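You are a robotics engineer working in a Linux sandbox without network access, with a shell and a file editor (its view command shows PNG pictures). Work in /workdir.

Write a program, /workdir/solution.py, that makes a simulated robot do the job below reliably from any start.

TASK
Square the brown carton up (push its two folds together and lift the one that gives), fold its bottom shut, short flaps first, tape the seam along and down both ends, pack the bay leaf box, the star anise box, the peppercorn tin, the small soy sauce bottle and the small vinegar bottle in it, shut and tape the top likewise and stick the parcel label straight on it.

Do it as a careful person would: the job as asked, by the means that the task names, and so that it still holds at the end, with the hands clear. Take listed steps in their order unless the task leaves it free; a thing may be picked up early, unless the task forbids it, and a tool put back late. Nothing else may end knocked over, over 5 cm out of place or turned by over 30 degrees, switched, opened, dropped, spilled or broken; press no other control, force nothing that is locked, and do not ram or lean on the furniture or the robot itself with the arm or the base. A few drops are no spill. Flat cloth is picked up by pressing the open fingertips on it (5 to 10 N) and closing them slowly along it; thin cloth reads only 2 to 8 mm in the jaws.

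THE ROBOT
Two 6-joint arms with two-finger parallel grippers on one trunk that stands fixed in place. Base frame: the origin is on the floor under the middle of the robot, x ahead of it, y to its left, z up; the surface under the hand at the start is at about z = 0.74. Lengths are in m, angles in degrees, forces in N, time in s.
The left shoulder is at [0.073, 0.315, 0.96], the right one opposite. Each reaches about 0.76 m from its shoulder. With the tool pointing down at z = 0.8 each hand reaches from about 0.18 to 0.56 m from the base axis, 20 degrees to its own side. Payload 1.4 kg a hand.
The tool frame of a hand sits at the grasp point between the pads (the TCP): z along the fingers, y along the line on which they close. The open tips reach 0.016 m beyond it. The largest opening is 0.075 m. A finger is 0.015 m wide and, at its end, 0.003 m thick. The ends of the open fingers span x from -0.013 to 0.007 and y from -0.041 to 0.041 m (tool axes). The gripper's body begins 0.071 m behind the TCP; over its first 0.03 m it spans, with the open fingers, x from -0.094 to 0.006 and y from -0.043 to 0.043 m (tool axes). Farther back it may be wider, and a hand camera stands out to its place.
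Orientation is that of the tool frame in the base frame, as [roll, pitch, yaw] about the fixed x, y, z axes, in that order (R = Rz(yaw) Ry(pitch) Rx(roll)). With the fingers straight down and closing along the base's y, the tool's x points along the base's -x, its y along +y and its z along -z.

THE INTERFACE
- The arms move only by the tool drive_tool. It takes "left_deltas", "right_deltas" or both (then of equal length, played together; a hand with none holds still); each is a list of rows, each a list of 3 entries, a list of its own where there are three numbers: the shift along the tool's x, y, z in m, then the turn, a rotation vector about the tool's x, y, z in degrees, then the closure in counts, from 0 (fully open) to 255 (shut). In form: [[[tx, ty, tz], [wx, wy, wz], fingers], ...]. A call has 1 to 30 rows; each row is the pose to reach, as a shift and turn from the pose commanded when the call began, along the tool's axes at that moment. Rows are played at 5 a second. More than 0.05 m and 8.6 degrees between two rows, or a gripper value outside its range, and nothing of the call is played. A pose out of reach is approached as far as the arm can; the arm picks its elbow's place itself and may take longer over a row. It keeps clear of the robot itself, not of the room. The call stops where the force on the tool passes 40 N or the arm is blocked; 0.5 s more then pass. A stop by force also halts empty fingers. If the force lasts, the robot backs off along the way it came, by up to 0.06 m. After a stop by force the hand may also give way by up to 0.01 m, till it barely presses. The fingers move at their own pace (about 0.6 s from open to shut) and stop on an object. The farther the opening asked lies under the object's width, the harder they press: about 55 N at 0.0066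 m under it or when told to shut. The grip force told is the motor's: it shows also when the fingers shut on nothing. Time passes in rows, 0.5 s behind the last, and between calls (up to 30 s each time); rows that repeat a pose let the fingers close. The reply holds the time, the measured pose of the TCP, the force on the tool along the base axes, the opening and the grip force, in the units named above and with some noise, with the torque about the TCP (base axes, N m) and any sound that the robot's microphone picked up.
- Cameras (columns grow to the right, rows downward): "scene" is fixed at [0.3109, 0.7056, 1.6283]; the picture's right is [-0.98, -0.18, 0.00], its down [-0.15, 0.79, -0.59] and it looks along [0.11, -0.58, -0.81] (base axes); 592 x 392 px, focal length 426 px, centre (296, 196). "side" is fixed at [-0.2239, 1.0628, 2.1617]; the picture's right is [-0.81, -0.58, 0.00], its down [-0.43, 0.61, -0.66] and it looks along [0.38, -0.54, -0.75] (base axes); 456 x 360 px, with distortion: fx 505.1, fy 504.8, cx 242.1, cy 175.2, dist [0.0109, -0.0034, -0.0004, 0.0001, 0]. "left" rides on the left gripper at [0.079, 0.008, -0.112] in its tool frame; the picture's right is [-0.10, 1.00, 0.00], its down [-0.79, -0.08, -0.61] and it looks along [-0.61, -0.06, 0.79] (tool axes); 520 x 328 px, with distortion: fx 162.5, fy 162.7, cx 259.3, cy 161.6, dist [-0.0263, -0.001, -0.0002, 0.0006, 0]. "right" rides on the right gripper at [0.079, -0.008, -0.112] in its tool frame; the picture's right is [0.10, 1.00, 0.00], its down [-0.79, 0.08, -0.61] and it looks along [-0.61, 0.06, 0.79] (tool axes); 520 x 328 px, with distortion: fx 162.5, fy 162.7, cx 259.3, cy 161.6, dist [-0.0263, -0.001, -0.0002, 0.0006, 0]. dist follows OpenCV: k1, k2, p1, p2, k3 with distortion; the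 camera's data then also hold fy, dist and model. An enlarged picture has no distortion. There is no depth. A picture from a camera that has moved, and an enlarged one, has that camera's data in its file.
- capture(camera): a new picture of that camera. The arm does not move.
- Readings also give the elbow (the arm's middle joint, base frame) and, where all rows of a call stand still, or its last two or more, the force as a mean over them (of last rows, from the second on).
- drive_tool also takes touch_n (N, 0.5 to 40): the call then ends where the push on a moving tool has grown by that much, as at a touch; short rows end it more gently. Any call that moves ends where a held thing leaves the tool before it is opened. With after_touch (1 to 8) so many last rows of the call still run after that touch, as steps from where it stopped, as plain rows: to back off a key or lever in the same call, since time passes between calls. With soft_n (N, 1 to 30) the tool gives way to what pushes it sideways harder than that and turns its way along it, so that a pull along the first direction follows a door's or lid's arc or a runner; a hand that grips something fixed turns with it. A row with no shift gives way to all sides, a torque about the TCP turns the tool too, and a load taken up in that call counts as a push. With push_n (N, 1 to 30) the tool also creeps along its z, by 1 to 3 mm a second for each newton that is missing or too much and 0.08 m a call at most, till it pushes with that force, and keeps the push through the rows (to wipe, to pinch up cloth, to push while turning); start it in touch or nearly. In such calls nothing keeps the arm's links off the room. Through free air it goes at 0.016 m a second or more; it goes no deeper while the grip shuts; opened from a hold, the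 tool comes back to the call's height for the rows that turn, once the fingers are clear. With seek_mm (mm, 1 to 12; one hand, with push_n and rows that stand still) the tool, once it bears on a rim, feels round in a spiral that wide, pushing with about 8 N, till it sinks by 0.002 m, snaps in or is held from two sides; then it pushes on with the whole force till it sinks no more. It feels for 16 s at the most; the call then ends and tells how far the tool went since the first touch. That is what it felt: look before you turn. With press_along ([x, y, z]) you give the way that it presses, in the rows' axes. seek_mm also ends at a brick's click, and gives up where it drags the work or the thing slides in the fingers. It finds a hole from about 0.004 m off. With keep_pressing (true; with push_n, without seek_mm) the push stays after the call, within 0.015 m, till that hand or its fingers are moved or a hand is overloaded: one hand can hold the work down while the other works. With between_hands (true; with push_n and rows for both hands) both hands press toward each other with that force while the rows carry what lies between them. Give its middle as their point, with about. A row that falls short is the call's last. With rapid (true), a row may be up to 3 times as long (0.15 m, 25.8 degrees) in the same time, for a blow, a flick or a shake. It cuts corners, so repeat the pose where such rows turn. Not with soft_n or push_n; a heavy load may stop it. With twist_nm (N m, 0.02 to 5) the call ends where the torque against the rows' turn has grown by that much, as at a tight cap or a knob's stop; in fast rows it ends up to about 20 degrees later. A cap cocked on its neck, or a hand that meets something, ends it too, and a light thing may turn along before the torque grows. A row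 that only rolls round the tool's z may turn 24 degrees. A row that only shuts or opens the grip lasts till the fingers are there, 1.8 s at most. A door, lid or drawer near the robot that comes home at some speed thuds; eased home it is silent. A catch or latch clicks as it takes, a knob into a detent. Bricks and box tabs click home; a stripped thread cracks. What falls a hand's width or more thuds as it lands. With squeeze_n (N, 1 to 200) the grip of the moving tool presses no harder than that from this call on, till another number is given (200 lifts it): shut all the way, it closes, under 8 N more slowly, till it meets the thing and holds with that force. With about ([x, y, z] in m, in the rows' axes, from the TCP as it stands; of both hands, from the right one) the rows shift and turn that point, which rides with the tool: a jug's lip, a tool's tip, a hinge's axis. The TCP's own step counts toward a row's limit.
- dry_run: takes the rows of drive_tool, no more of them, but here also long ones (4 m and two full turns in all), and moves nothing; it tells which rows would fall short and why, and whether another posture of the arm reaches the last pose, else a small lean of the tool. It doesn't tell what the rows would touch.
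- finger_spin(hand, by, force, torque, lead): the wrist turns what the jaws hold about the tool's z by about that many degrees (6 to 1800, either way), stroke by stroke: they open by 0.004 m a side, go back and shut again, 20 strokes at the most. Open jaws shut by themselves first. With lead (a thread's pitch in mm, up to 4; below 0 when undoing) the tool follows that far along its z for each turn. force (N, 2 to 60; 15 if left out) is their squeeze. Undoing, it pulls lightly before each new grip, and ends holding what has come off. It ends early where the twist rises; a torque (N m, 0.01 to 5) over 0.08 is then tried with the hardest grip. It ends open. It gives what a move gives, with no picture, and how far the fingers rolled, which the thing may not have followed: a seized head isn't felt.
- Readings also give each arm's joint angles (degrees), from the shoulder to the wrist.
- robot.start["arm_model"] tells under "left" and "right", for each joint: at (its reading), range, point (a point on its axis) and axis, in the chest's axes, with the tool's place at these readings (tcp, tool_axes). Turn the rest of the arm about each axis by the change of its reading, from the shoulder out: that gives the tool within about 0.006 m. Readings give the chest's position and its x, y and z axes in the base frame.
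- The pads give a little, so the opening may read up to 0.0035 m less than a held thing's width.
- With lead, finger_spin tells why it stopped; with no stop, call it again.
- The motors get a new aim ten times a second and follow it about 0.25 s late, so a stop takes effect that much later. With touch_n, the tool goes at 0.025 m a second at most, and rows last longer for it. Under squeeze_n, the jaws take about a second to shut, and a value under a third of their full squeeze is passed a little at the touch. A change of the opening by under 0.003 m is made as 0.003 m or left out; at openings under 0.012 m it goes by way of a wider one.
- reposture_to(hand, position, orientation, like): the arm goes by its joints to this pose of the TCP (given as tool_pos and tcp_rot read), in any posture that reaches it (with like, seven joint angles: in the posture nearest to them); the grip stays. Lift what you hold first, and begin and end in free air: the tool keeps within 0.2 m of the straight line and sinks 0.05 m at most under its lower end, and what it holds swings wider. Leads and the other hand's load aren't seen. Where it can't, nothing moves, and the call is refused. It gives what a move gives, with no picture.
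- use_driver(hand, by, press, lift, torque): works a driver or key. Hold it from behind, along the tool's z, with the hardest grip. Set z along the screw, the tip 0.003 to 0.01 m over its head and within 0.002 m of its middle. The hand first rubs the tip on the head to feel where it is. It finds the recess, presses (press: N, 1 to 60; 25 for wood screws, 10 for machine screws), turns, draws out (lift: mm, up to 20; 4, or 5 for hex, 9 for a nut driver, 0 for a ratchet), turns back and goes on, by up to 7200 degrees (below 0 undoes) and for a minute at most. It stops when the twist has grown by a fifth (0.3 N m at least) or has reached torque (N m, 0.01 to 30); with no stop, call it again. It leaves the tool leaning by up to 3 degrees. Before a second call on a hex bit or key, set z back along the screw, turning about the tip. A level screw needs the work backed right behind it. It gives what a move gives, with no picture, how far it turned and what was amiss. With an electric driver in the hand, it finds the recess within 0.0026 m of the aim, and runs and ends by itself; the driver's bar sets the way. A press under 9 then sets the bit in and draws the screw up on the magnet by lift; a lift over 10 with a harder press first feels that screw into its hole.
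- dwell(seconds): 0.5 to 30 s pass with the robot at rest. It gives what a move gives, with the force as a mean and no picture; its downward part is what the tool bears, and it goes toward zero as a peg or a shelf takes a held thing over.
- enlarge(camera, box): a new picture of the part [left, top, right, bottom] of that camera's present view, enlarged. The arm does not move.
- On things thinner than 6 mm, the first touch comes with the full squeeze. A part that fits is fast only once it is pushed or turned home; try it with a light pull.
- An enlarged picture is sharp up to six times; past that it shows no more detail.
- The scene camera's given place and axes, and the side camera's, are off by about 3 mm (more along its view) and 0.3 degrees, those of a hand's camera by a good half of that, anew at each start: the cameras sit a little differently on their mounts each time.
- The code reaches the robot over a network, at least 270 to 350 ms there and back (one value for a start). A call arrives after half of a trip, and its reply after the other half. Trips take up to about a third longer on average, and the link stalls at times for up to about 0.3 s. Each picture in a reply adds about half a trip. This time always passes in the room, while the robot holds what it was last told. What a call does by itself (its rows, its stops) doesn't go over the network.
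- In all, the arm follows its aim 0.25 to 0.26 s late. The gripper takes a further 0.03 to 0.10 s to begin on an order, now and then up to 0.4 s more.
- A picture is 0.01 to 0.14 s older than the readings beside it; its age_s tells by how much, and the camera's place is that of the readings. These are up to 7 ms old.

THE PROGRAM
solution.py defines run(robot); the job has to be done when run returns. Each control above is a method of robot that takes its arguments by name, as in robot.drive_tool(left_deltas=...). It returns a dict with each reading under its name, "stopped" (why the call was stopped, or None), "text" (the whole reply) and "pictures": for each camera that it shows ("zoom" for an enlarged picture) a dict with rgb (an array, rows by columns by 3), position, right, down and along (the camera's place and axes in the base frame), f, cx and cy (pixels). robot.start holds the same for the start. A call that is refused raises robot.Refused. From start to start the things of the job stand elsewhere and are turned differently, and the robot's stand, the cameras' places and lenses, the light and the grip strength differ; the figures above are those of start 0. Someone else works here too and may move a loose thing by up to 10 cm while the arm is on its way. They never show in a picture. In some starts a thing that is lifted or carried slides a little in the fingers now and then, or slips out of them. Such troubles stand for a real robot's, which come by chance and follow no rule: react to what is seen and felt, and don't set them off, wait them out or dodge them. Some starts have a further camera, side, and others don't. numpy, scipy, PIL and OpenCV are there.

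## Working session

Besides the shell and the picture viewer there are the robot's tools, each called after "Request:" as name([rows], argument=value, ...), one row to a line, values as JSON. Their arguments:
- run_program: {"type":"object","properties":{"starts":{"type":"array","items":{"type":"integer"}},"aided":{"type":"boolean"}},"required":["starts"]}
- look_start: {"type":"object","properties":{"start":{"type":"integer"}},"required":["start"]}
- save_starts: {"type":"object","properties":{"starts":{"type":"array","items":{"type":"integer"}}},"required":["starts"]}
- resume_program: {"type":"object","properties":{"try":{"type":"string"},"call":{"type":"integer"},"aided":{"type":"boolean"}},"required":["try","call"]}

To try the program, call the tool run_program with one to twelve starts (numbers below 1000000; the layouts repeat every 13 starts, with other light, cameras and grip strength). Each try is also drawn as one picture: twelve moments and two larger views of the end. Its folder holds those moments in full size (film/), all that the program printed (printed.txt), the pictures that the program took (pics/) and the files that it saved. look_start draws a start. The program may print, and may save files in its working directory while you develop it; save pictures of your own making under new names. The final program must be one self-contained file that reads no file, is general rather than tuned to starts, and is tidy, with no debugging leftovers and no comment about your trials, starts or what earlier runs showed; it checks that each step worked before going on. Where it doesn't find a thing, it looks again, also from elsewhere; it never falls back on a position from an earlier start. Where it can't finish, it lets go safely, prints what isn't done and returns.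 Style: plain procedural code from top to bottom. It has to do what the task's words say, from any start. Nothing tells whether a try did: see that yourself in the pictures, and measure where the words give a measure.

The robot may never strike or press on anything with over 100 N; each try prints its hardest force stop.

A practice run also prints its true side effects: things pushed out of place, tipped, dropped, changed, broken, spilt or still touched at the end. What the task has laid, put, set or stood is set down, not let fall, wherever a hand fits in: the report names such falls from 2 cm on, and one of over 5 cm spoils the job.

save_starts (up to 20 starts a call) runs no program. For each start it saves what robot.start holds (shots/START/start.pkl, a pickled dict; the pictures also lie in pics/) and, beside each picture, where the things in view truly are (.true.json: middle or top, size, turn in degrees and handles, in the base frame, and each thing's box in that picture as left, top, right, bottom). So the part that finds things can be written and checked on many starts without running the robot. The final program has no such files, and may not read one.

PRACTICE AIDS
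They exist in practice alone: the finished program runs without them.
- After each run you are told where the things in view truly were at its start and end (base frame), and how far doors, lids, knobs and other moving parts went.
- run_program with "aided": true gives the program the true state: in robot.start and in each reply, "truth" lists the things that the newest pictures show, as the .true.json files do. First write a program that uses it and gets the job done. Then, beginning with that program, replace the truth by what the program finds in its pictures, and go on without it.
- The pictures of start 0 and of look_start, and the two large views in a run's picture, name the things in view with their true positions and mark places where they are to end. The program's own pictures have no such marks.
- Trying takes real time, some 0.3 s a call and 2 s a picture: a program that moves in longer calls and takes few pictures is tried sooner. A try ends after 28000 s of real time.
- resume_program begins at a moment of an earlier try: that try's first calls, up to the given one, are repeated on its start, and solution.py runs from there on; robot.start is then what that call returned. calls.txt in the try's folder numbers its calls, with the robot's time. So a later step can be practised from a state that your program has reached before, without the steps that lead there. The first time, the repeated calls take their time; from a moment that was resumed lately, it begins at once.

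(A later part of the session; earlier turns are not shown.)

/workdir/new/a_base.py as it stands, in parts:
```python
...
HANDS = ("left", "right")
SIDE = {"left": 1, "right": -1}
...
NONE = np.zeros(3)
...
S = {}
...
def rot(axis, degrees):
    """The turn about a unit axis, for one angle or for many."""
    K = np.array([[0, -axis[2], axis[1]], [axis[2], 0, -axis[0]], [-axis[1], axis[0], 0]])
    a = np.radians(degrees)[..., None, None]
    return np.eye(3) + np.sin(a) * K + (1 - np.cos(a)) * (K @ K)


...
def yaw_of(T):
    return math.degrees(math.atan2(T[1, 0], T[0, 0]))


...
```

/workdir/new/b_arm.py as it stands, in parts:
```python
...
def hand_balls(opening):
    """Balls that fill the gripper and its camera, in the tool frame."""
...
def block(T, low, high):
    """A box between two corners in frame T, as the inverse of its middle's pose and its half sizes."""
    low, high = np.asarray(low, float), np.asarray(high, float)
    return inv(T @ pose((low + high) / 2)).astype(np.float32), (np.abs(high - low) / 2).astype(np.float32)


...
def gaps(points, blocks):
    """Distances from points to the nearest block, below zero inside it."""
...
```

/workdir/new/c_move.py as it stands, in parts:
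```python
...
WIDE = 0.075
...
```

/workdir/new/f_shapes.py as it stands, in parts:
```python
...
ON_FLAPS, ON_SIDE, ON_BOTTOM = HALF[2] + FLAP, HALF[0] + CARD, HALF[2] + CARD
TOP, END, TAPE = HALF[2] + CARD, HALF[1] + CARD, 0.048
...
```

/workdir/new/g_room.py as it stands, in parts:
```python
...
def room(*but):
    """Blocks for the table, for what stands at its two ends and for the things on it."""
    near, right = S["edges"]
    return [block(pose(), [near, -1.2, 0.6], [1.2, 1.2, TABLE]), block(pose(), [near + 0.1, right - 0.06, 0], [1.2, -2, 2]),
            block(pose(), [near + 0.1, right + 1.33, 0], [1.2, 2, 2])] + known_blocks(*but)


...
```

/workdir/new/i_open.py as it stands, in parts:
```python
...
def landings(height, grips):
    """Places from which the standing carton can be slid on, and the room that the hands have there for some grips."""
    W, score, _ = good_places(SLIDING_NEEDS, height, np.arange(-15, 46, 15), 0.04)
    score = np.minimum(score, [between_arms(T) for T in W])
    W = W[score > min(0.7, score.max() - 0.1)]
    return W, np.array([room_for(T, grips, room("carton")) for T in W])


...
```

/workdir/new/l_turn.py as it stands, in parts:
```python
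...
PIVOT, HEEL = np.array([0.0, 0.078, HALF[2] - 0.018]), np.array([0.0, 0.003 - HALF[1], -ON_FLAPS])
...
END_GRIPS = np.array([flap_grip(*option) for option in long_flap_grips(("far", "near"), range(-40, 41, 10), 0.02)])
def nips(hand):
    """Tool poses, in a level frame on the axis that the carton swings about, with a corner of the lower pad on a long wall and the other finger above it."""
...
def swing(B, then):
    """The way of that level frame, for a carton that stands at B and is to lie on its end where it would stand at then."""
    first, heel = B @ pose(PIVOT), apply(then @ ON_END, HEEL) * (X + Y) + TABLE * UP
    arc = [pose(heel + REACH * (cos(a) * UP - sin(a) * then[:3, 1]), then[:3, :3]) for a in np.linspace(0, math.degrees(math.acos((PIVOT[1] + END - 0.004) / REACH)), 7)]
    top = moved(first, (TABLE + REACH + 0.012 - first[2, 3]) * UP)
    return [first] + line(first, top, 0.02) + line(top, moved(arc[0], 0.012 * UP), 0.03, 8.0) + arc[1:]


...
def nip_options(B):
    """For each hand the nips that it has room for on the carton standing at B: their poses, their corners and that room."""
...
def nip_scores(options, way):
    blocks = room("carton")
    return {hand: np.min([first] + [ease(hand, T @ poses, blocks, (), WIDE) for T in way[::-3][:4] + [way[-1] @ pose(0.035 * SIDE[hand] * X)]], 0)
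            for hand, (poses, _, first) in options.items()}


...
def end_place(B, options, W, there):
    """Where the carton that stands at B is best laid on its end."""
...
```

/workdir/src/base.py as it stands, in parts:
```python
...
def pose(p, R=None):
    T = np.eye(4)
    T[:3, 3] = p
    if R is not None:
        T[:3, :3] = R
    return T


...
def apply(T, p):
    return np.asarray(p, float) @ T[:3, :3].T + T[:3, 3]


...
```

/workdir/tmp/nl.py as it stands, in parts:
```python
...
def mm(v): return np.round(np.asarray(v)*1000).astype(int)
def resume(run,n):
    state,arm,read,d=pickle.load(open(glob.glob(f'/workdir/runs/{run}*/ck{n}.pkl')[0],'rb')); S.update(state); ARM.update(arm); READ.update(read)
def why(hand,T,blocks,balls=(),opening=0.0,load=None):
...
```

```bash
cd /workdir && cat tmp/t21.py; cat tmp/ed.py; sed -n 1,200p runs/103_start54/log.txt | grep -n "folds\|slide\|over\|carton \|square\|said" | head -36 | cut -c1-190; ls runs/103_start54 | tr '\n' ' '
```

```text
exec(open('nl.py').read())
from multiprocessing import Pool
def flat_at(pictures, low, high, z):
    lines = from_above(pictures, TABLE + z, dark_lines)[0]
    dark, busy = np.clip(lines / 0.03, -1, 1), np.minimum(cv2.blur(np.abs(lines), (5, 5)) / 0.02, 1)
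    lengthwise = np.vstack([np.linspace([x, 0.1, 0], [x, -0.25, 0], 14) for x in (-0.126, -0.0505, 0.0505, 0.126)])
    crosswise = np.vstack([np.linspace([-0.12, y, 0], [0.12, y, 0], 12) for y in (0.11, -0.038, -0.042, -0.26)])
    plain = np.array([[x, y, 0] for x in (-0.09, -0.02, 0.02, 0.09) for y in (0.08, 0.035, -0.01, -0.07, -0.12, -0.17, -0.22)])
    def score(tries):
        T = flat_poses(tries, 0)
        return sum(weight * sample(image, ((T[:, None, :2, 3] + P @ T[:, :2, :3].transpose(0, 2, 1) - CORNER) / CELL)[..., ::-1]).mean(1)
                   for weight, image, P in ((0.55, dark, lengthwise), (0.55, dark, crosswise), (-0.4, busy, plain)))
    tries = lattice(low, high, 0.004, np.arange(-24, 25, 2))
    starts = peaks(tries, np.concatenate([score(part) for part in np.array_split(tries, 30)]), 3, 0.03)
    _, (_, second), (numbers, best) = sorted((best_of(score, start, [0.003, 0.003, 1.5]) for start in starts), key=lambda result: result[1])
    return numbers,best,second
def one(f):
    d=pickle.load(open(f,'rb'))
    if d['tag'] not in ('survey','carton') or d['S']['upper']: return
    S.update(d['S']); S['wood']=d['S']['wood'] or {}; t=d['all']['brown carton']; c=np.array(t['centre'][:2]); P=d['pictures']
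    if d['tag']=='carton': P=[without(p,known_blocks('carton')) for p in P]
    out=f[14:-4]+' '+d['tag'][:4]
    for z in (0.006,0.010,0.014,0.018,0.022):
        n,b,s=flat_at(P,np.maximum(c-0.13,(0.3,-0.15)),np.minimum(c+0.13,(0.66,0.4)),z); out+=f" |{mm(n[:2]-c)} {b:.2f}/{s:.2f}"
    return out
if __name__=='__main__':
    for o in Pool(6).map(one,sorted(glob.glob('/workdir/runs/10[23]*/rec0[1-7].pkl'))):
        if o: print(o)
def sub(f, a, b, n=1):
    f = '/workdir/' + (f if '/' in f else 'new/' + f); s = open(f).read()
    assert s.count(a) >= 1 and (n == 0 or s.count(a) == n), (f, s.count(a), a[:70])
    open(f, 'w').write(s.replace(a, b))
def between(f, a, b, new):
    f = '/workdir/' + (f if '/' in f else 'new/' + f); s = open(f).read()
    i = s.index(a); j = len(s) if b is None else s.index(b, i + 1)
    open(f, 'w').write(s[:i] + new + s[j:])
3:seen carton [0.503 0.097 0.74 ] 1 0.87 miss [-7 -3] 1
19:folds 0.0 -0.035 0.49
20:seen carton [0.503 0.101 0.74 ] 1 0.45 miss [-7 1] 1
23:seen carton [0.503 0.1 0.74 ] 0 1.02 miss [-7 0] 0
24:at folds [-32 121 2] [-39 -250 10] want 11 span 371
30:slide 0 0 [-1 -1 -7] [0 -2 2]
31:slide 24 0 [-5 8 -3] [0 5 1]
32:slide 48 0 [2 7 4] [-3 2 -1]
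33:slide 72 0 [2 4 2] [-3 4 2]
34:slide 96 0 [0 -1 1] [-2 4 5]
35:slide 120 0 [0 -2 0] [-2 5 7]
36:slide 120 13 [1 -3 -6] [-2 5 7]
37:slide 120 27 [0 -4 -1] [-2 5 7]
38:slide 120 40 [3 -3 6] [-2 5 7]
39:over 120 [2 -2 7] [-3 -2 0] c=[476 -23 823] y=0 t=2 lw=126 B:l6,r1,f0,b-2 T:l0
40:carton [524 -34] moved [21 -20] 4 0.13/1.00/343 miss [4 4] -1 UNCLEAR
41:carton [521 -35] moved [18 -20] 3 0.14/1.00/663 miss [1 3] -0
42:square c=[477 -22 837] y=-3 t=10 lw=81 B:l1,r-1,b-2 T:l-0,r0
43:CHECK 2 square the carton up t=335.7 cpu=50 06:01 316MB
45:carton [405 -174] moved [-116 -139] 6 sh=-13 0.13/0.28/276 miss [34 -21] -0 UNCLEAR
46:carton [405 -173] moved [-116 -138] 6 sh=-14 0.14/0.25/600 miss [34 -20] -0
48:carton [374 -175] moved [-31 -1] 1 sh=-14 0.28/0.52/304 miss [3 -21] 0
50:carton [373 -175] moved [-1 0] 0 sh=-14 0.28/0.64/348 miss [2 -22] 1
54:carton [465 -45] moved [5 -5] 0 sh=-13 0.29/0.52/420 0.07/0.21/329 miss [4 -19] 0
55:CHECK 3 stand the carton on its top flaps t=400.5 cpu=62 06:02 316MB
59:carton [466 -44] moved [1 1] 0 sh=-13 0.23/0.47/400 miss [5 -18] 0
64:carton [440 -121] moved [0 2] 3 0.27/0.63/266 miss [2 -5] 0
71:carton [443 -125] moved [2 -4] 1 0.28/1.00/328 miss [2 -3] 0
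79:carton [495 -84] moved [5 1] 1 0.24/0.49/287 miss [2 -3] -1
130:carton [502 -85] moved [7 -1] 4 0.28/0.64/270 0.22/0.57/310 miss [2 -2] 0
135:carton [502 -86] moved [-1 0] 1 0.24/0.35/393 miss [1 -2] -0
136:carton [511 -109] moved [-4 1] 2 0.22/0.61/163 0.07/0.07/195 miss [3 -1] 0
138:carton [509 -103] moved [-2 5] 2 0.22/1.00/373 miss [1 4] 2
140:carton [459 -120] moved [-1 0] 1 0.23/1.00/335 0.07/0.10/247 miss [3 2] 1
143:carton [459 -124] moved [0 -4] 0 0.21/0.47/355 miss [2 -2] 0
146:CHECK 6 turn it over t=885.5 cpu=95 06:15 316MB
calls.txt ck0.pkl ck1.pkl ck2.pkl ck3.pkl ck4.pkl ck5.pkl ck6.pkl ck7.pkl ck8.pkl film film.png gun11.pkl gun12.pkl gun13.pkl gun14.pkl gun16.pkl gun17.pkl gun18.pkl log.txt m0.jpg m1.jpg m2.jpg pics printed.txt rec01.pkl rec02.pkl rec03.pkl rec04.pkl rec05.pkl rec06.pkl rec07.pkl rec08.pkl rec09.pkl rec10.pkl rec15.pkl rec19.pkl rec20.pkl rec21.pkl solution.py 
```

```bash
cd /workdir && sed -n '/CHECK 5/,/CHECK 6/p' runs/103_start58/log.txt | cut -c1-200 | head -40; for f in runs/103_start*/log.txt; do echo -n "$f: "; sed -n '/CHECK 5/,/CHECK 6/p' $f | grep -c "^nip \["; done; grep -h "^over" runs/10[23]_start*/log.txt | cut -c1-100
```

```text
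CHECK 5 tape its bottom t=783.1 cpu=79 06:13 305MB
end place 0.4
nip room [np.float64(0.91), np.float64(0.8)]
carton [444 -133] moved [-1 1] 0 0.28/0.41/555 miss [-1 0] 0
nip [396 -27 969] 8 [-8 -5 9] [8 7 -13]
nip [468 -40 928] 8 [-2 -8 9] [15 -8 21]
nip [468 -40 928] 3 [3 -12 7] [16 -12 25]
nip [468 -40 928] 0 [0 5 -16] [26 -15 31]
nip [468 -40 928] 0 [-5 9 -8] [9 -13 30]
carton [447 -48] moved [7 -13] 1 0.09/0.46/338 0.05/0.05/393 miss [-6 -4] 2 UNCLEAR
carton [447 -48] moved [7 -13] 1 0.10/0.44/611 0.05/0.05/715 miss [-6 -4] 2 UNCLEAR
carton [447 -48] moved [7 -13] 1 0.07/0.06/788 0.04/0.07/898 miss [-3 59] 18 UNCLEAR
FAILED the carton is not to be seen as it should stand [' step()', ' File "solution.py", line 2102, in turn_over', ' ~~~~~~~~~~^^^^^^^^^^', ' find_carton()', ' File "solution.py", line 1285, in find_c
last: ['left_joint angles: [26.4, 34.5, 0.0, 52.1, 56.2, 47.2, 2.9]', 'right_joint angles: [-5.3, 10.1, 0.0, 111.4, 19.3, 59.4, 60.7]', "right joints allow a turn about the tool's z of: [50.0, -180.0]
carton [523 28] moved [83 63] 19 0.34/0.95/441 0.11/0.47/522 miss [73 135] 0
end grip right 0.46 [-77 -20 106] [0. 0.643 -0.766] [380 -40] 15
carton [523 28] moved [0 1] 1 0.32/0.60/418 miss [-1 1] 1
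pinch ('right', 0.0025, array([1, 0, 0]))
carton [381 -44] moved [1 -4] 0 0.27/1.00/464 0.06/0.13/404 miss [0 1] 0
stood c=[380 -45 748] y=195 t=90 lw=90 B:l90,f90 T:l1,r1,f-0,b1
place [0.34 0.053] 30 score 0.74
carton [381 -44] moved [1 0] 0 0.25/0.69/387 miss [1 1] 0
pinch ('left', 0.003, array([1, 0, 0])) ('right', 0.003, array([0, 0, 0]))
placed [340 53 792] 30 c=[339 50 748] y=210 t=90 lw=90 B:l90,r90 T:l-0,r-1,f-0,b1
CHECK 6 turn it over t=959.1 cpu=109 06:17 446MB
runs/103_start52/log.txt: 0
runs/103_start54/log.txt: 0
runs/103_start55/log.txt: 0
runs/103_start56/log.txt: 0
runs/103_start57/log.txt: 1
runs/103_start58/log.txt: 5
runs/103_start60/log.txt: 0
runs/103_start62/log.txt: 1
runs/103_start63/log.txt: 1
runs/103_start64/log.txt: 0
over 0 [1 -2 1] [-1 1 0] c=[463 -20 826] y=13 t=4 lw=133 B:l0,r0,b0 T:l0,r0
over 10 [2 -11 4] [3 -8 2] c=[371 148 828] y=5 t=5 lw=135 B:l0,r-0,f0,b0 T:l0
over 0 [-1 -1 4] [1 2 1] c=[356 21 827] y=0 t=4 lw=133 B:l0,r-0,b0 T:l0,r-0
over 80 [2 2 8] [-9 -16 7] c=[331 -99 828] y=-7 t=5 lw=132 B:l0,r-0,b0 T:l0,r-0
over 0 [4 -1 4] [-2 1 0] c=[369 -24 826] y=0 t=4 lw=132 B:l1,r-0,f0,b0 T:r-0
over 70 [2 -3 2] [1 -1 1] c=[344 -25 827] y=-2 t=5 lw=133 B:l0,r-0,b0 T:l0,r-0
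over 0 [2 0 7] [1 1 1] c=[365 177 826] y=4 t=4 lw=131 B:l0,r-0,b0 T:l0,r-0
over 60 [5 -11 0] [-5 -8 2] c=[444 -82 828] y=2 t=5 lw=135 B:l0,r-0,f0,b0 T:l0
over 120 [2 -2 7] [-3 -2 0] c=[476 -23 823] y=0 t=2 lw=126 B:l6,r1,f0,b-2 T:l0
over 20 [3 -9 9] [3 -10 2] c=[378 129 828] y=6 t=5 lw=135 B:l0,r-0,f0,b0 T:l0
over 0 [1 -1 6] [2 1 0] c=[349 15 827] y=-1 t=5 lw=135 B:l0,r-0,b-0 T:l0,r-0
over 60 [4 -8 4] [-4 -5 1] c=[333 -103 827] y=-6 t=5 lw=135 B:l0,r-0,f0 T:l1,r-0
over 70 [3 -1 6] [-1 0 1] c=[376 -88 827] y=1 t=4 lw=133 B:l0,r0,b0 T:l0,r0
over 0 [1 2 11] [-1 1 0] c=[369 145 826] y=3 t=4 lw=132 B:l0,r-0,b0 T:l0,r-0
over 90 [2 -6 4] [-4 -4 1] c=[363 -86 827] y=-2 t=5 lw=135 B:l0,r0,f0 T:l0,r0
over 60 [-1 0 7] [-2 -5 0] c=[415 76 827] y=-2 t=5 lw=135 B:l0,r-0,f0,b0 T:l0
over 70 [-4 -13 7] [-8 -12 0] c=[446 -42 828] y=-10 t=5 lw=135 B:l0,r-0,f0,b0 T:l0
```

View /workdir/runs/103_start54/m0.jpg

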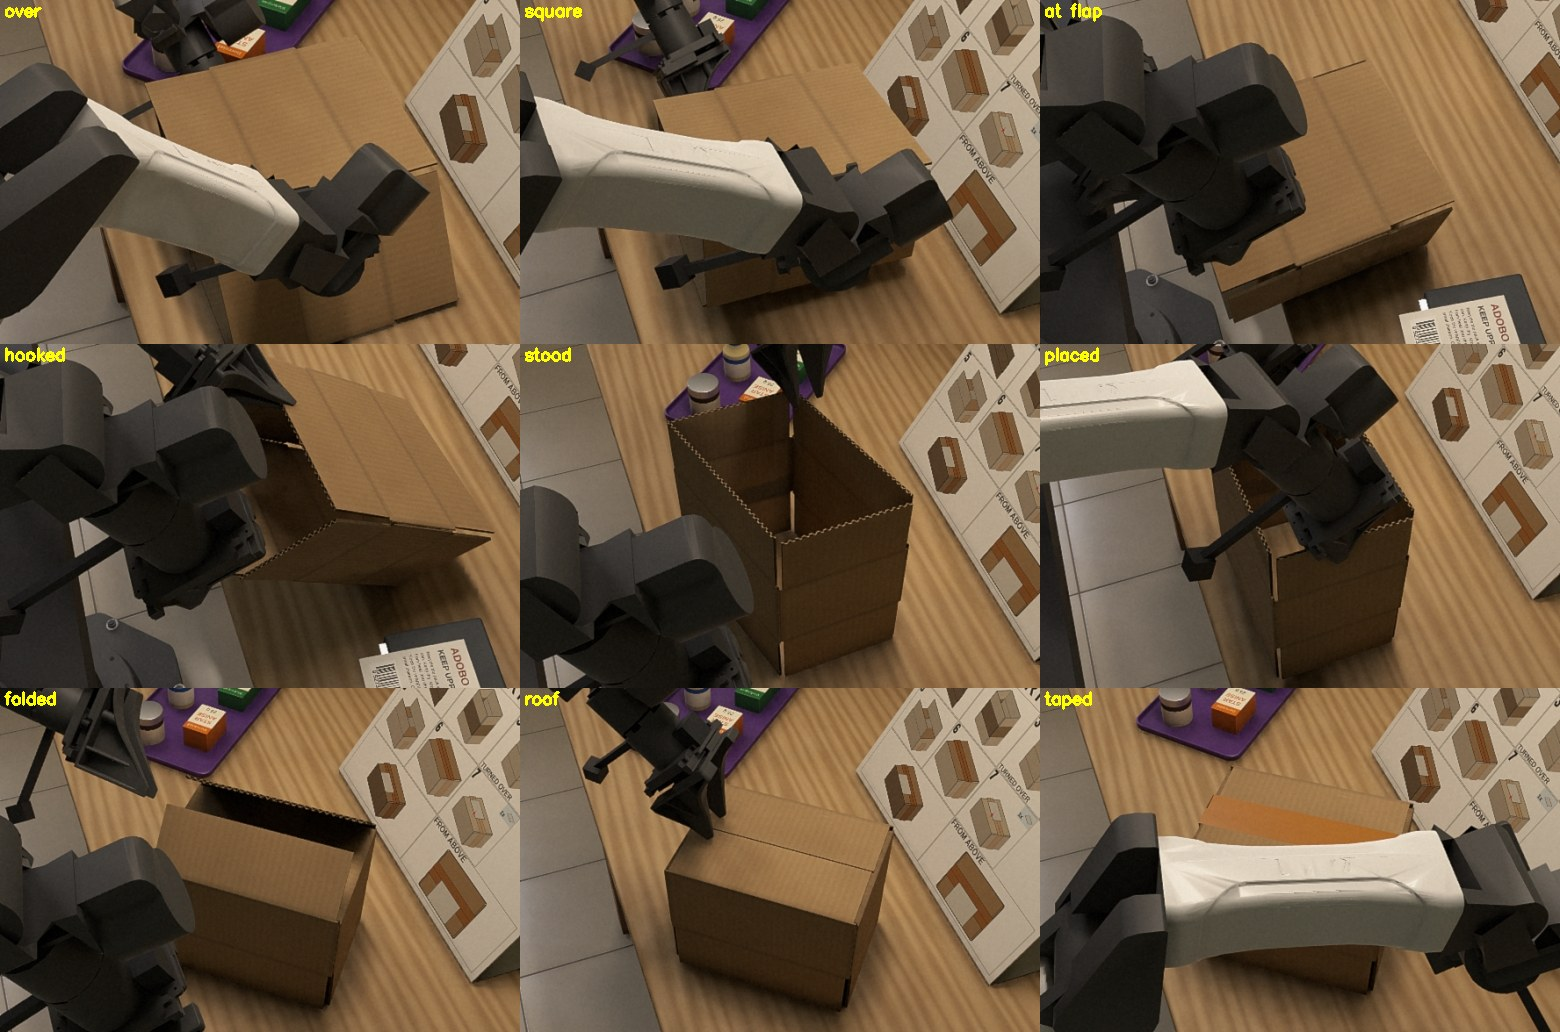

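```bash
cd /workdir && sed -n 36,56p runs/103_start54/log.txt | cut -c1-150 | sed -n '9,12p;16,18p'; grep -n "" runs/103_start54/calls.txt | awk -F'[ :]+' '$0 ~ /dwell/' | head -12; ls runs/103_start54/pics | sed -n '40,70p' | tr '\n' ' '; sed -n 3,10p runs/103_start54/log.txt | cut -c1-110
```

```text
stand-up left [-0.02 -30. 1. 0.01] 20 [460 40] 30 0.74
carton [405 -174] moved [-116 -139] 6 sh=-13 0.13/0.28/276 miss [34 -21] -0 UNCLEAR
carton [405 -173] moved [-116 -138] 6 sh=-14 0.14/0.25/600 miss [34 -20] -0
stand-up left [-0.02 -60. 1. 0.01] 40 [420 -120] 0 0.78
at flap [-3 2 -6] c=[327 -155 818] y=3 t=0 lw=75 B:l1,r-1,f0,b1 T:b0
hooked 0.003 c=[424 -151 907] y=2 t=39 lw=75 B:l1,r-1,f0,b-1 T:b0
stood c=[461 -26 911] y=15 t=90 lw=77 B:l1,r-1,f0,b1 T:l-0
34:34 103.0 s dwell
50:50 135.5 s dwell
92:92 231.4 s dwell
93:93 262.2 s dwell
94:94 293.1 s dwell
95:95 323.9 s dwell
104:104 335.7 s dwell
139:139 400.5 s dwell
171:171 467.0 s dwell
195:195 524.4 s dwell
211:211 564.1 s dwell
218:218 578.0 s dwell
033_right.png 038_zoom.json 038_zoom.png 039_zoom.json 039_zoom.png 040_zoom.json 040_zoom.png 041_left.json 041_left.png 042_right.json 042_right.png 046_zoom.json 046_zoom.png 047_right.json 047_right.png 068_zoom.json 068_zoom.png 069_left.json 069_left.png 070_right.json 070_right.png 111_zoom.json 111_zoom.png 121_zoom.json 121_zoom.png 122_left.json 122_left.png 123_right.json 123_right.png 124_zoom.json 124_zoom.png seen carton [0.503 0.097 0.74 ] 1 0.87 miss [-7 -3] 1
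seen board [0.717 -0.031 0.745] -92 0.75 [0.61 0.6 0.6 0.5 ]
seen gun [0.526 -0.26 0.769] 0 0.76 miss [-4 -1] 0 [0.68 0.58 0.57 0.44]
seen label [0.474 -0.404 0.815] -98 0.91 miss [-3 -1] 1 [0.71 0.7 0.49 0.45]
seen tray [0.568 0.398 0.752] 132 0.77 [0.68 0.29 0.27 0.25]
seen bay leaf box [0.646 0.413 0.76 ] 131 0.8 miss [-7 -1] -1 [0.68 0.68 0.68 0.52]
seen star anise box [0.55 0.325 0.764] 133 0.69 miss [-6 -2] 1 [0.52 0.52 0.45 0.34]
seen small soy sauce bottle [0.618 0.502 0.784] 0 0.76 miss [-7 -1] -132 [0.57 0.57 0.57 0.37]
```

```bash
cd /workdir && ls runs/103_start54/pics/*.png | sed -n '25,42p' | xargs -n1 basename | tr '\n' ' '; sed -n 88,106p runs/103_start54/calls.txt | tr '\n' ';'; cat tmp/mont.py; python3 tmp/mont.py 103_start54 121 122 123 124 -w 640
```

```text
042_right.png 046_zoom.png 047_right.png 068_zoom.png 069_left.png 070_right.png 111_zoom.png 121_zoom.png 122_left.png 123_right.png 124_zoom.png 125_left.png 126_right.png 127_zoom.png 133_zoom.png 134_left.png 135_right.png 136_zoom.png 88 193.7 s drive_tool;89 195.3 s drive_tool;90 200.1 s drive_tool;91 200.5 s enlarge;92 231.4 s dwell;93 262.2 s dwell;94 293.1 s dwell;95 323.9 s dwell;96 327.1 s drive_tool;97 327.4 s enlarge;98 327.9 s capture;99 328.4 s capture;100 330.2 s enlarge;101 330.7 s capture;102 331.2 s capture;103 334.2 s enlarge;104 335.7 s dwell;105 339.6 s drive_tool;106 346.9 s drive_tool;#!/usr/bin/env python3
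"""mont.py rundir n n n ... [-w width] -> tmp/mont.jpg"""
import sys,glob,cv2,numpy as np
a=sys.argv[1:]; W=520
if '-w' in a: i=a.index('-w'); W=int(a[i+1]); a=a[:i]+a[i+2:]
ims=[]
for x in a:
    if not x.isdigit() or '_' in x: run=glob.glob(f'/workdir/runs/{x}*')[0]; continue
    for f in glob.glob(f'{run}/pics/{int(x):03d}_*.png'):
        im=cv2.resize(cv2.imread(f),(W,W*2//3),interpolation=cv2.INTER_AREA); cv2.putText(im,run[-2:]+' '+f.split('/')[-1][:-4],(4,16),cv2.FONT_HERSHEY_SIMPLEX,0.55,(0,255,255),2); ims.append(im)
n=3 if len(ims)>4 else 2
ims+=[np.zeros_like(ims[0])]*(-len(ims)%n)
cv2.imwrite('/workdir/tmp/mont.jpg',np.vstack([np.hstack(ims[i:i+n]) for i in range(0,len(ims),n)]),[1,88])
```

View /workdir/tmp/mont.jpg

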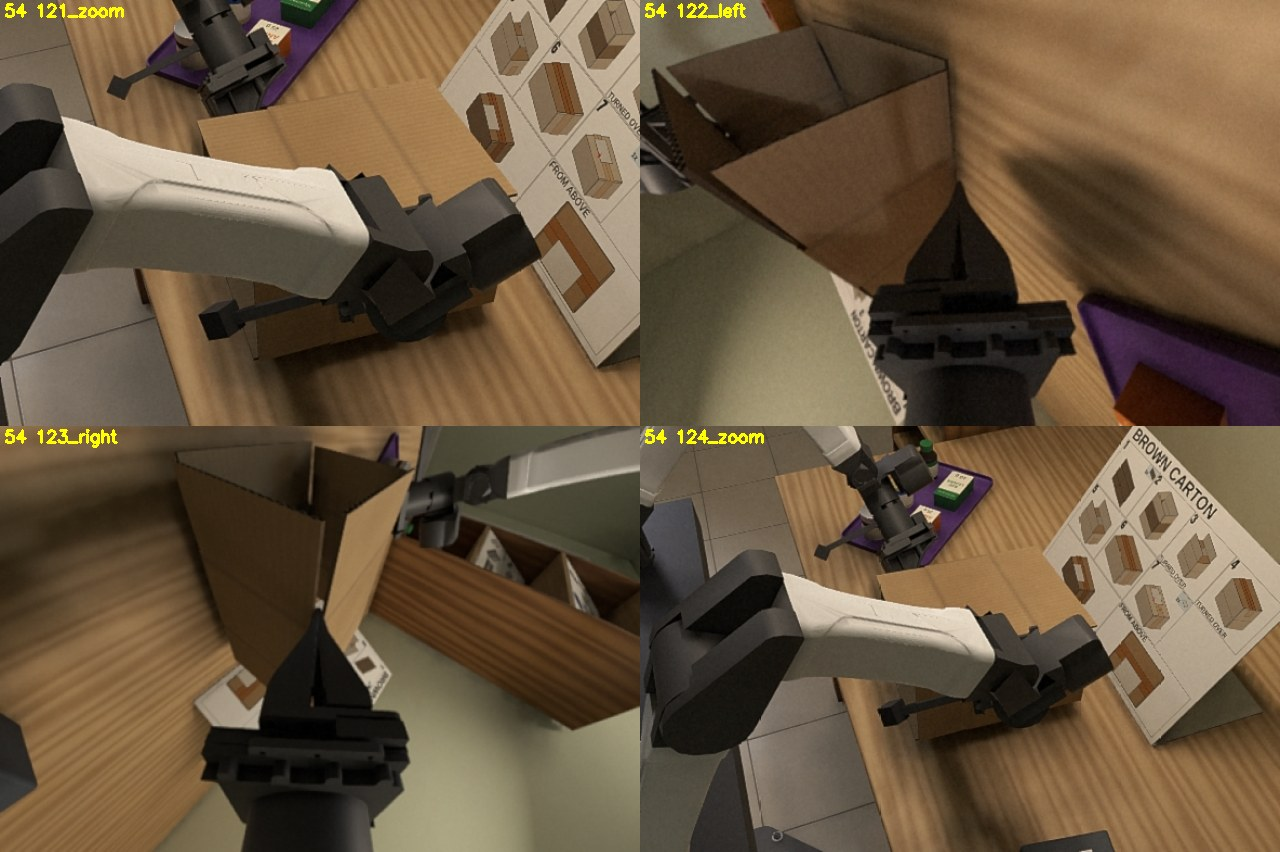

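```bash
cd /workdir && grep -h "^folds" runs/10[23]_start*/log.txt | tr '\n' ';'; echo; cat tmp/nl.py; ls runs/103_start58/pics/*.png | xargs -n1 basename | tr '\n' ' ' | cut -c900-1700; ls runs/103_start58/rec*; cd tmp; cat > t23.py <<'E'
exec(open('nl.py').read())
for hand in HANDS:
    poses,corners=nips(hand); own=hand_balls(WIDE)
    out=[]
    for T in poses:
        P=apply(T,own[:,:3]); d=SIDE[hand]*P[:,0]-ON_SIDE-own[:,3]
        out.append((mm(d[-1]),mm(d[own[:,2]<-0.05].min())))
    print(hand,out)
E
python3 t23.py
```

```text
folds 0.0 -0.02 0.7;folds 0.0 -0.02 0.7;folds 0.0 -0.035 0.49;folds 0.0 -0.02 0.7;folds 0.0 -0.02 0.7;folds 0.0 0.0 0.7;folds 0.0 -0.02 0.7;folds 0.0 -0.02 0.7;folds 0.04 0.0 0.68;folds 0.0 0.0 0.7;folds 0.0 -0.02 0.7;folds 0.0 -0.02 0.7;
import glob,pickle,json,sys,time,os
for f in sorted(glob.glob('/workdir/new/[a-y]_*.py')): exec(compile(open(f).read(),f,'exec'))
np.set_printoptions(precision=3,suppress=True,linewidth=220)
log=print; D={}
st=pickle.load(open('/workdir/shots/0/start.pkl','rb')); load_arms(st)
def layout(n):
    D={}
    for f in glob.glob(f'/workdir/shots/{n}/pics/*.true.json'):
        for t in json.load(open(f))['things']: D[t['name']]=t
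    if 'brown carton' not in D:
        t=D['brown carton inside']; D['brown carton']=dict(centre=list(np.round(np.array(t['top'])+rot(UP,t['yaw']+90)@[0.044,0,-0.076],3)),yaw=t['yaw'])
    return D
def rawpic(path):
    c=json.load(open(path.replace('.png','.json'))); c={k:(np.array(v) if isinstance(v,list) else v) for k,v in c.items()}
    c['rgb']=cv2.imread(path)[...,::-1].copy(); return c
LAY=pickle.load(open('/workdir/tmp/L.pkl','rb'))
def lay_things(n):
    D=LAY[n]; t=D['brown carton']; C=placed(*t['centre'][:2],TABLE,t['yaw']+90); TH={'carton':C}
    g=D.get('red tape gun'); TH['gun']=placed(*g['centre'][:2],GUN_LYING,g['yaw']) if g else C@placed(0,-0.345,0.029,0)
    l=D['parcel label']; TH['label']=placed(*l['centre'][:2],0.815,l['yaw'])
    TH['board']=pickle.load(open('/workdir/tmp/boards.pkl','rb'))[n]
    for k,gd in GOODS.items():
        if k in D: TH[k]=placed(*D[k]['centre'][:2],0.744+gd['size'][2]/2,D[k]['yaw'])
    return TH
def lay_blocks(TH,but=()):
    bl=[block(pose(),[0.2,-1,0.6],[1.2,1,TABLE]),block(TH['label'],[-0.06,-0.03,-0.075],[0.06,0.087,0.0]),block(TH['label'],[-0.038,-0.057,-0.002],[0.038,0,0.0]),block(TH['board'],[-0.16,-0.21,-0.05],[0.16,0.21,0.003])]
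    bl[-1]=block(TH['board'],[-0.212,0,-0.1],[0.212,0.305,0.003])
    if 'gun' not in but: bl+=gun_blocks(TH['gun'])
    return bl+[block(TH[k],-g['size']/2,g['size']/2) for k,g in GOODS.items() if k in TH and k not in but]
def mm(v): return np.round(np.asarray(v)*1000).astype(int)
def resume(run,n):
    state,arm,read,d=pickle.load(open(glob.glob(f'/workdir/runs/{run}*/ck{n}.pkl')[0],'rb')); S.update(state); ARM.update(arm); READ.update(read)
def why(hand,T,blocks,balls=(),opening=0.0,load=None):
    q,r,links=postures(ARM[hand],T[None]); own=hand_balls(opening)
    if load is not None: own=np.vstack([own,load])
    P=np.vstack([apply(T,own[:,:3]),links[0]]); R=np.r_[own[:,3],LINK_RADII]; out=[]
    for i,b in enumerate(list(blocks)+TRUNK):
        g=gaps(P,[b])-R; out.append((g.min(),f'block{i}',g.argmin()))
    for i,b in enumerate(balls):
        g=np.linalg.norm(P-b[:3],axis=1)-R-b[3]; out.append((g.min(),f'ball{i}',g.argmin()))
    return f"q={q[0].round()} room={r[0]:.0f} "+' '.join(f"{n}:{g*1000:.0f}@{('link%d'%(k-len(own))) if k>=len(own) else mm(own[k,:3])}" for g,n,k in sorted(out)[:3])
def offpics(run, ns):
    """pictures of a run rebuilt from pics/ (call resume first); hands without a picture in the set count as absent"""
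    d=glob.glob(f'/workdir/runs/{run}*')[0]; raws=[]; reads={}
    for n in ns:
        for f in glob.glob(f'{d}/pics/{n:03d}_*.png'):
            c=rawpic(f); cam=f.split('_')[-1][:-4]
            if cam=='zoom': cam=min(S['whole'],key=lambda k:np.linalg.norm(S['whole'][k]['given'][:3,3]-c['position']))
            if cam in HANDS:
                s=SIDE[cam]; M=pose([0.079,0.008*s,-0.112],Rot.from_matrix(np.column_stack([[-0.10*s,1,0],[-0.79,-0.08*s,-0.61],[-0.61,-0.06*s,0.79]])).as_matrix())
                reads[cam]=pose(c['position'],Rot.from_matrix(np.column_stack([c['right'],c['down'],c['along']])).as_matrix())@inv(M)
            raws.append((cam,c,n))
    balls=[np.zeros((0,4))]
    for hand,R in reads.items():
        T=truly(hand,R); q,_,links=postures(ARM[hand],T[None]); points=forward(ARM[hand],q[0])[1]
        balls+=[carried(T,hand_balls(0.06)),np.column_stack([links[0],LINK_RADII]),beads(points[0],points[1],0.06),beads(points[1],points[2],0.045)]
    return [dict(develop(cam,c,reads.get(cam),np.vstack(balls)),n=n) for cam,c,n in raws]
def search_seen(*a): pass
def true_miss(*a): return ''
def parts(picture, probes, T):
    places=apply(T,probes[:,:3]); uv,dist=project(picture,places); facing=((probes[:,3:6]@T[:3,:3].T)*(picture['T'][:3,3]-places)).sum(-1)/dist
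    w=probes[:,6]*np.maximum(facing-0.1,0); seen=sample(picture['sight'],uv,cv2.INTER_NEAREST)>dist+0.01; h=hue_at(picture,uv,probes[:,7]); out=[]
    for c in np.unique(probes[:,7]):
        k=probes[:,7]==c; out.append(f"{COLOURS[int(c)]} w={w[k].sum()/w.sum():.2f} seen={(w*seen)[k].sum()/(w[k].sum()+1e-9):.2f} hue={(w*seen*h)[k].sum()/((w*seen)[k].sum()+1e-9):.2f}")
    return ' | '.join(out)
png 119_zoom.png 120_left.png 121_right.png 153_zoom.png 163_zoom.png 164_zoom.png 165_left.png 166_right.png 167_zoom.png 173_zoom.png 174_zoom.png 175_left.png 176_right.png 179_zoom.png 185_zoom.png 191_zoom.png 192_zoom.png 193_zoom.png 194_left.png 195_right.png 200_zoom.png 201_zoom.png 202_left.png 203_right.png 213_zoom.png 234_zoom.png 235_zoom.png 236_left.png 237_right.png 263_zoom.png 264_zoom.png 265_left.png 266_right.png 279_zoom.png 283_zoom.png 284_zoom.png 285_right.png 293_zoom.png 294_zoom.png 295_left.png 304_zoom.png 309_zoom.png 311_zoom.png 312_left.png 313_right.png 328_zoom.png 329_zoom.png 330_left.png 331_right.png 338_zoom.png 339_zoom.png 340_left.png 341_right.png 362_zoom.png 363_zoom.png 364_left.png 365_right.png 390_zoom.png 391_zoom.png 392_left.png 393_r
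runs/103_start58/rec01.pkl
runs/103_start58/rec06.pkl
runs/103_start58/rec07.pkl
runs/103_start58/rec08.pkl
runs/103_start58/rec09.pkl
left [(np.int64(104), np.int64(-54)), (np.int64(-20), np.int64(-20)), (np.int64(100), np.int64(-48)), (np.int64(118), np.int64(-40)), (np.int64(132), np.int64(-27)), (np.int64(-4), np.int64(-4)), (np.int64(-7), np.int64(-7)), (np.int64(-5), np.int64(-5)), (np.int64(114), np.int64(-36)), (np.int64(129), np.int64(-26)), (np.int64(140), np.int64(-12)), (np.int64(5), np.int64(5)), (np.int64(4), np.int64(4)), (np.int64(9), np.int64(9)), (np.int64(97), np.int64(-41)), (np.int64(9), np.int64(-3)), (np.int64(96), np.int64(-27)), (np.int64(113), np.int64(-24)), (np.int64(128), np.int64(-17)), (np.int64(31), np.int64(3)), (np.int64(25), np.int64(14)), (np.int64(23), np.int64(23)), (np.int64(113), np.int64(-14)), (np.int64(127), np.int64(-8)), (np.int64(138), np.int64(1)), (np.int64(42), np.int64(20)), (np.int64(39), np.int64(31)), (np.int64(39), np.int64(39)), (np.int64(81), np.int64(-28)), (np.int64(35), np.int64(-6)), (np.int64(99), np.int64(-10)), (np.int64(114), np.int64(-9)), (np.int64(54), np.int64(14)), (np.int64(48), np.int64(23)), (np.int64(115), np.int64(8)), (np.int64(125), np.int64(11)), (np.int64(69), np.int64(33)), (np.int64(66), np.int64(41)), (np.int64(35), np.int64(-6)), (np.int64(81), np.int64(-28)), (np.int64(48), np.int64(23)), (np.int64(54), np.int64(14)), (np.int64(114), np.int64(-9)), (np.int64(99), np.int64(-10)), (np.int64(66), np.int64(41)), (np.int64(69), np.int64(33)), (np.int64(125), np.int64(11)), (np.int64(115), np.int64(8)), (np.int64(9), np.int64(-3)), (np.int64(97), np.int64(-41)), (np.int64(23), np.int64(23)), (np.int64(25), np.int64(14)), (np.int64(31), np.int64(3)), (np.int64(128), np.int64(-17)), (np.int64(113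), np.int64(-24)), (np.int64(96), np.int64(-27)), (np.int64(39), np.int64(39)), (np.int64(39), np.int64(31)), (np.int64(42), np.int64(20)), (np.int64(138), np.int64(1)), (np.int64(127), np.int64(-8)), (np.int64(113), np.int64(-14)), (np.int64(-20), np.int64(-20)), (np.int64(104), np.int64(-54)), (np.int64(-5), np.int64(-5)), (np.int64(-7), np.int64(-7)), (np.int64(-4), np.int64(-4)), (np.int64(132), np.int64(-27)), (np.int64(118), np.int64(-40)), (np.int64(100), np.int64(-48)), (np.int64(9), np.int64(9)), (np.int64(4), np.int64(4)), (np.int64(5), np.int64(5)), (np.int64(140), np.int64(-12)), (np.int64(129), np.int64(-26)), (np.int64(114), np.int64(-36))]
right [(np.int64(104), np.int64(-54)), (np.int64(-20), np.int64(-20)), (np.int64(100), np.int64(-48)), (np.int64(118), np.int64(-40)), (np.int64(132), np.int64(-27)), (np.int64(-4), np.int64(-4)), (np.int64(-7), np.int64(-7)), (np.int64(-5), np.int64(-5)), (np.int64(114), np.int64(-36)), (np.int64(129), np.int64(-26)), (np.int64(140), np.int64(-12)), (np.int64(5), np.int64(5)), (np.int64(4), np.int64(4)), (np.int64(9), np.int64(9)), (np.int64(97), np.int64(-41)), (np.int64(9), np.int64(-3)), (np.int64(96), np.int64(-27)), (np.int64(113), np.int64(-24)), (np.int64(128), np.int64(-17)), (np.int64(31), np.int64(3)), (np.int64(25), np.int64(14)), (np.int64(23), np.int64(23)), (np.int64(113), np.int64(-14)), (np.int64(127), np.int64(-8)), (np.int64(138), np.int64(1)), (np.int64(42), np.int64(20)), (np.int64(39), np.int64(31)), (np.int64(39), np.int64(39)), (np.int64(81), np.int64(-28)), (np.int64(35), np.int64(-6)), (np.int64(99), np.int64(-10)), (np.int64(114), np.int64(-9)), (np.int64(54), np.int64(14)), (np.int64(48), np.int64(23)), (np.int64(115), np.int64(8)), (np.int64(125), np.int64(11)), (np.int64(69), np.int64(33)),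 (np.int64(66), np.int64(41)), (np.int64(35), np.int64(-6)), (np.int64(81), np.int64(-28)), (np.int64(48), np.int64(23)), (np.int64(54), np.int64(14)), (np.int64(114), np.int64(-9)), (np.int64(99), np.int64(-10)), (np.int64(66), np.int64(41)), (np.int64(69), np.int64(33)), (np.int64(125), np.int64(11)), (np.int64(115), np.int64(8)), (np.int64(9), np.int64(-3)), (np.int64(97), np.int64(-41)), (np.int64(23), np.int64(23)), (np.int64(25), np.int64(14)), (np.int64(31), np.int64(3)), (np.int64(128), np.int64(-17)), (np.int64(113), np.int64(-24)), (np.int64(96), np.int64(-27)), (np.int64(39), np.int64(39)), (np.int64(39), np.int64(31)), (np.int64(42), np.int64(20)), (np.int64(138), np.int64(1)), (np.int64(127), np.int64(-8)), (np.int64(113), np.int64(-14)), (np.int64(-20), np.int64(-20)), (np.int64(104), np.int64(-54)), (np.int64(-5), np.int64(-5)), (np.int64(-7), np.int64(-7)), (np.int64(-4), np.int64(-4)), (np.int64(132), np.int64(-27)), (np.int64(118), np.int64(-40)), (np.int64(100), np.int64(-48)), (np.int64(9), np.int64(9)), (np.int64(4), np.int64(4)), (np.int64(5), np.int64(5)), (np.int64(140), np.int64(-12)), (np.int64(129), np.int64(-26)), (np.int64(114), np.int64(-36))]
```

```bash
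cd /workdir/tmp; cat > t23.py <<'E'
exec(open('nl.py').read())
def nip_gap(T):
    own=hand_balls(WIDE); own=own[own[:,2]<-0.03]
    bl=[block(pose(NONE,rot(X,a))@pose(-PIVOT),[-ON_SIDE,-END,-ON_FLAPS],[ON_SIDE,END,TOP]) for a in range(0,91,15)]
    g=gaps(apply(T,own[:,:3]),bl)-own[:,3]; return g.min(), own[g.argmin(),:3]
for hand in HANDS[:1]:
    poses,corners=nips(hand)
    print(hand,' '.join(str(int(mm(nip_gap(T)[0]))) for T in poses))
log=lambda *a:None
for run in ['103_start58','103_start57','103_start62','103_start60']:
    resume(run,5); B=S['things']['carton']; W,there=landings(ON_BOTTOM,END_GRIPS); o=nip_options(B); then=end_place(B,o,W,there)
    print(run,mm(then[:2,3]),round(yaw_of(then)))
    for hand,score in nip_scores(o,swing(B,then)).items():
        T=o[hand][0][score.argmax()]; print(' ',hand,score.max().round(2),T[:3,2],[mm(v) for v in nip_gap(T)],why(hand,swing(B,then)[-1]@T,room('carton'),(),WIDE))
E
timeout 500 python3 t23.py
```

```text
left -1 31 5 -3 -1 34 33 32 5 -2 -4 26 35 34 13 36 22 15 12 39 40 39 23 18 14 42 42 41 28 39 31 26 42 43 34 30 45 45 39 27 43 42 25 31 45 45 30 34 36 12 39 40 39 10 15 22 41 42 42 14 18 23 31 -7 32 33 28 -9 -4 4 34 32 15 -6 -2 1
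103_start58 [440 -35] 80
  left 0.91 [-0.612 -0.612 -0.5  ] [np.int64(28), array([  85,    0, -119])] q=[ 19.  19. 110.  -5.  59.  56.] room=57 block15:135@link13 block3:180@[-66  49 -51] block0:186@[ 3 40 14]
  right 0.8 [ 0.612 -0.612 -0.5  ] [np.int64(-4), array([-76,  50, -62])] q=[ 27.  -2. 138. -18.  83. -91.] room=27 block15:143@link13 block0:185@[ 3 40 14] block16:205@link5
103_start57 [ 390 -160] 50
  left 0.9 [-0.612 -0.612 -0.5  ] [np.int64(28), array([  85,    0, -119])] q=[33. 45. 66. 19. 49. 43.] room=36 block15:99@link13 block3:154@[-76  50 -62] block0:186@[ 3 40 14]
  right 0.94 [ 0.74   0.198 -0.643] [np.int64(28), array([-57, -47, -40])] q=[-12.   0. 121.  38.  40.  21.] room=38 block15:128@[  85    0 -119] block0:185@[  3 -40  14] block4:188@[-76 -50 -62]
103_start62 [440 -85] 60
  left 0.89 [-0.612 -0.612 -0.5  ] [np.int64(28), array([  85,    0, -119])] q=[24. 38. 79. 14. 48. 43.] room=46 block15:112@link13 block3:127@[-76  50 -62] block0:186@[ 3 40 14]
  right 0.91 [ 0.542 -0.542 -0.643] [np.int64(-7), array([-66,  49, -51])] q=[ 28.  -6. 133.   3. 100. -81.] room=37 block15:144@link13 block0:185@[ 3 40 14] block16:208@link5
103_start60 [440 115] 120
  left 0.83 [-0.612 -0.612 -0.5  ] [np.int64(28), array([  85,    0, -119])] q=[  7. -12. 144. -12.  84.  74.] room=31 block15:142@link13 block0:186@[ 3 40 14] block16:201@link5
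  right 0.73 [ 0.612 -0.612 -0.5  ] [np.int64(28), array([  85,    0, -119])] q=[27. 41. 73. 15. 51. 46.] room=43 block15:105@link13 block3:122@[-76 -50 -62] block0:186@[  3 -40  14]
```

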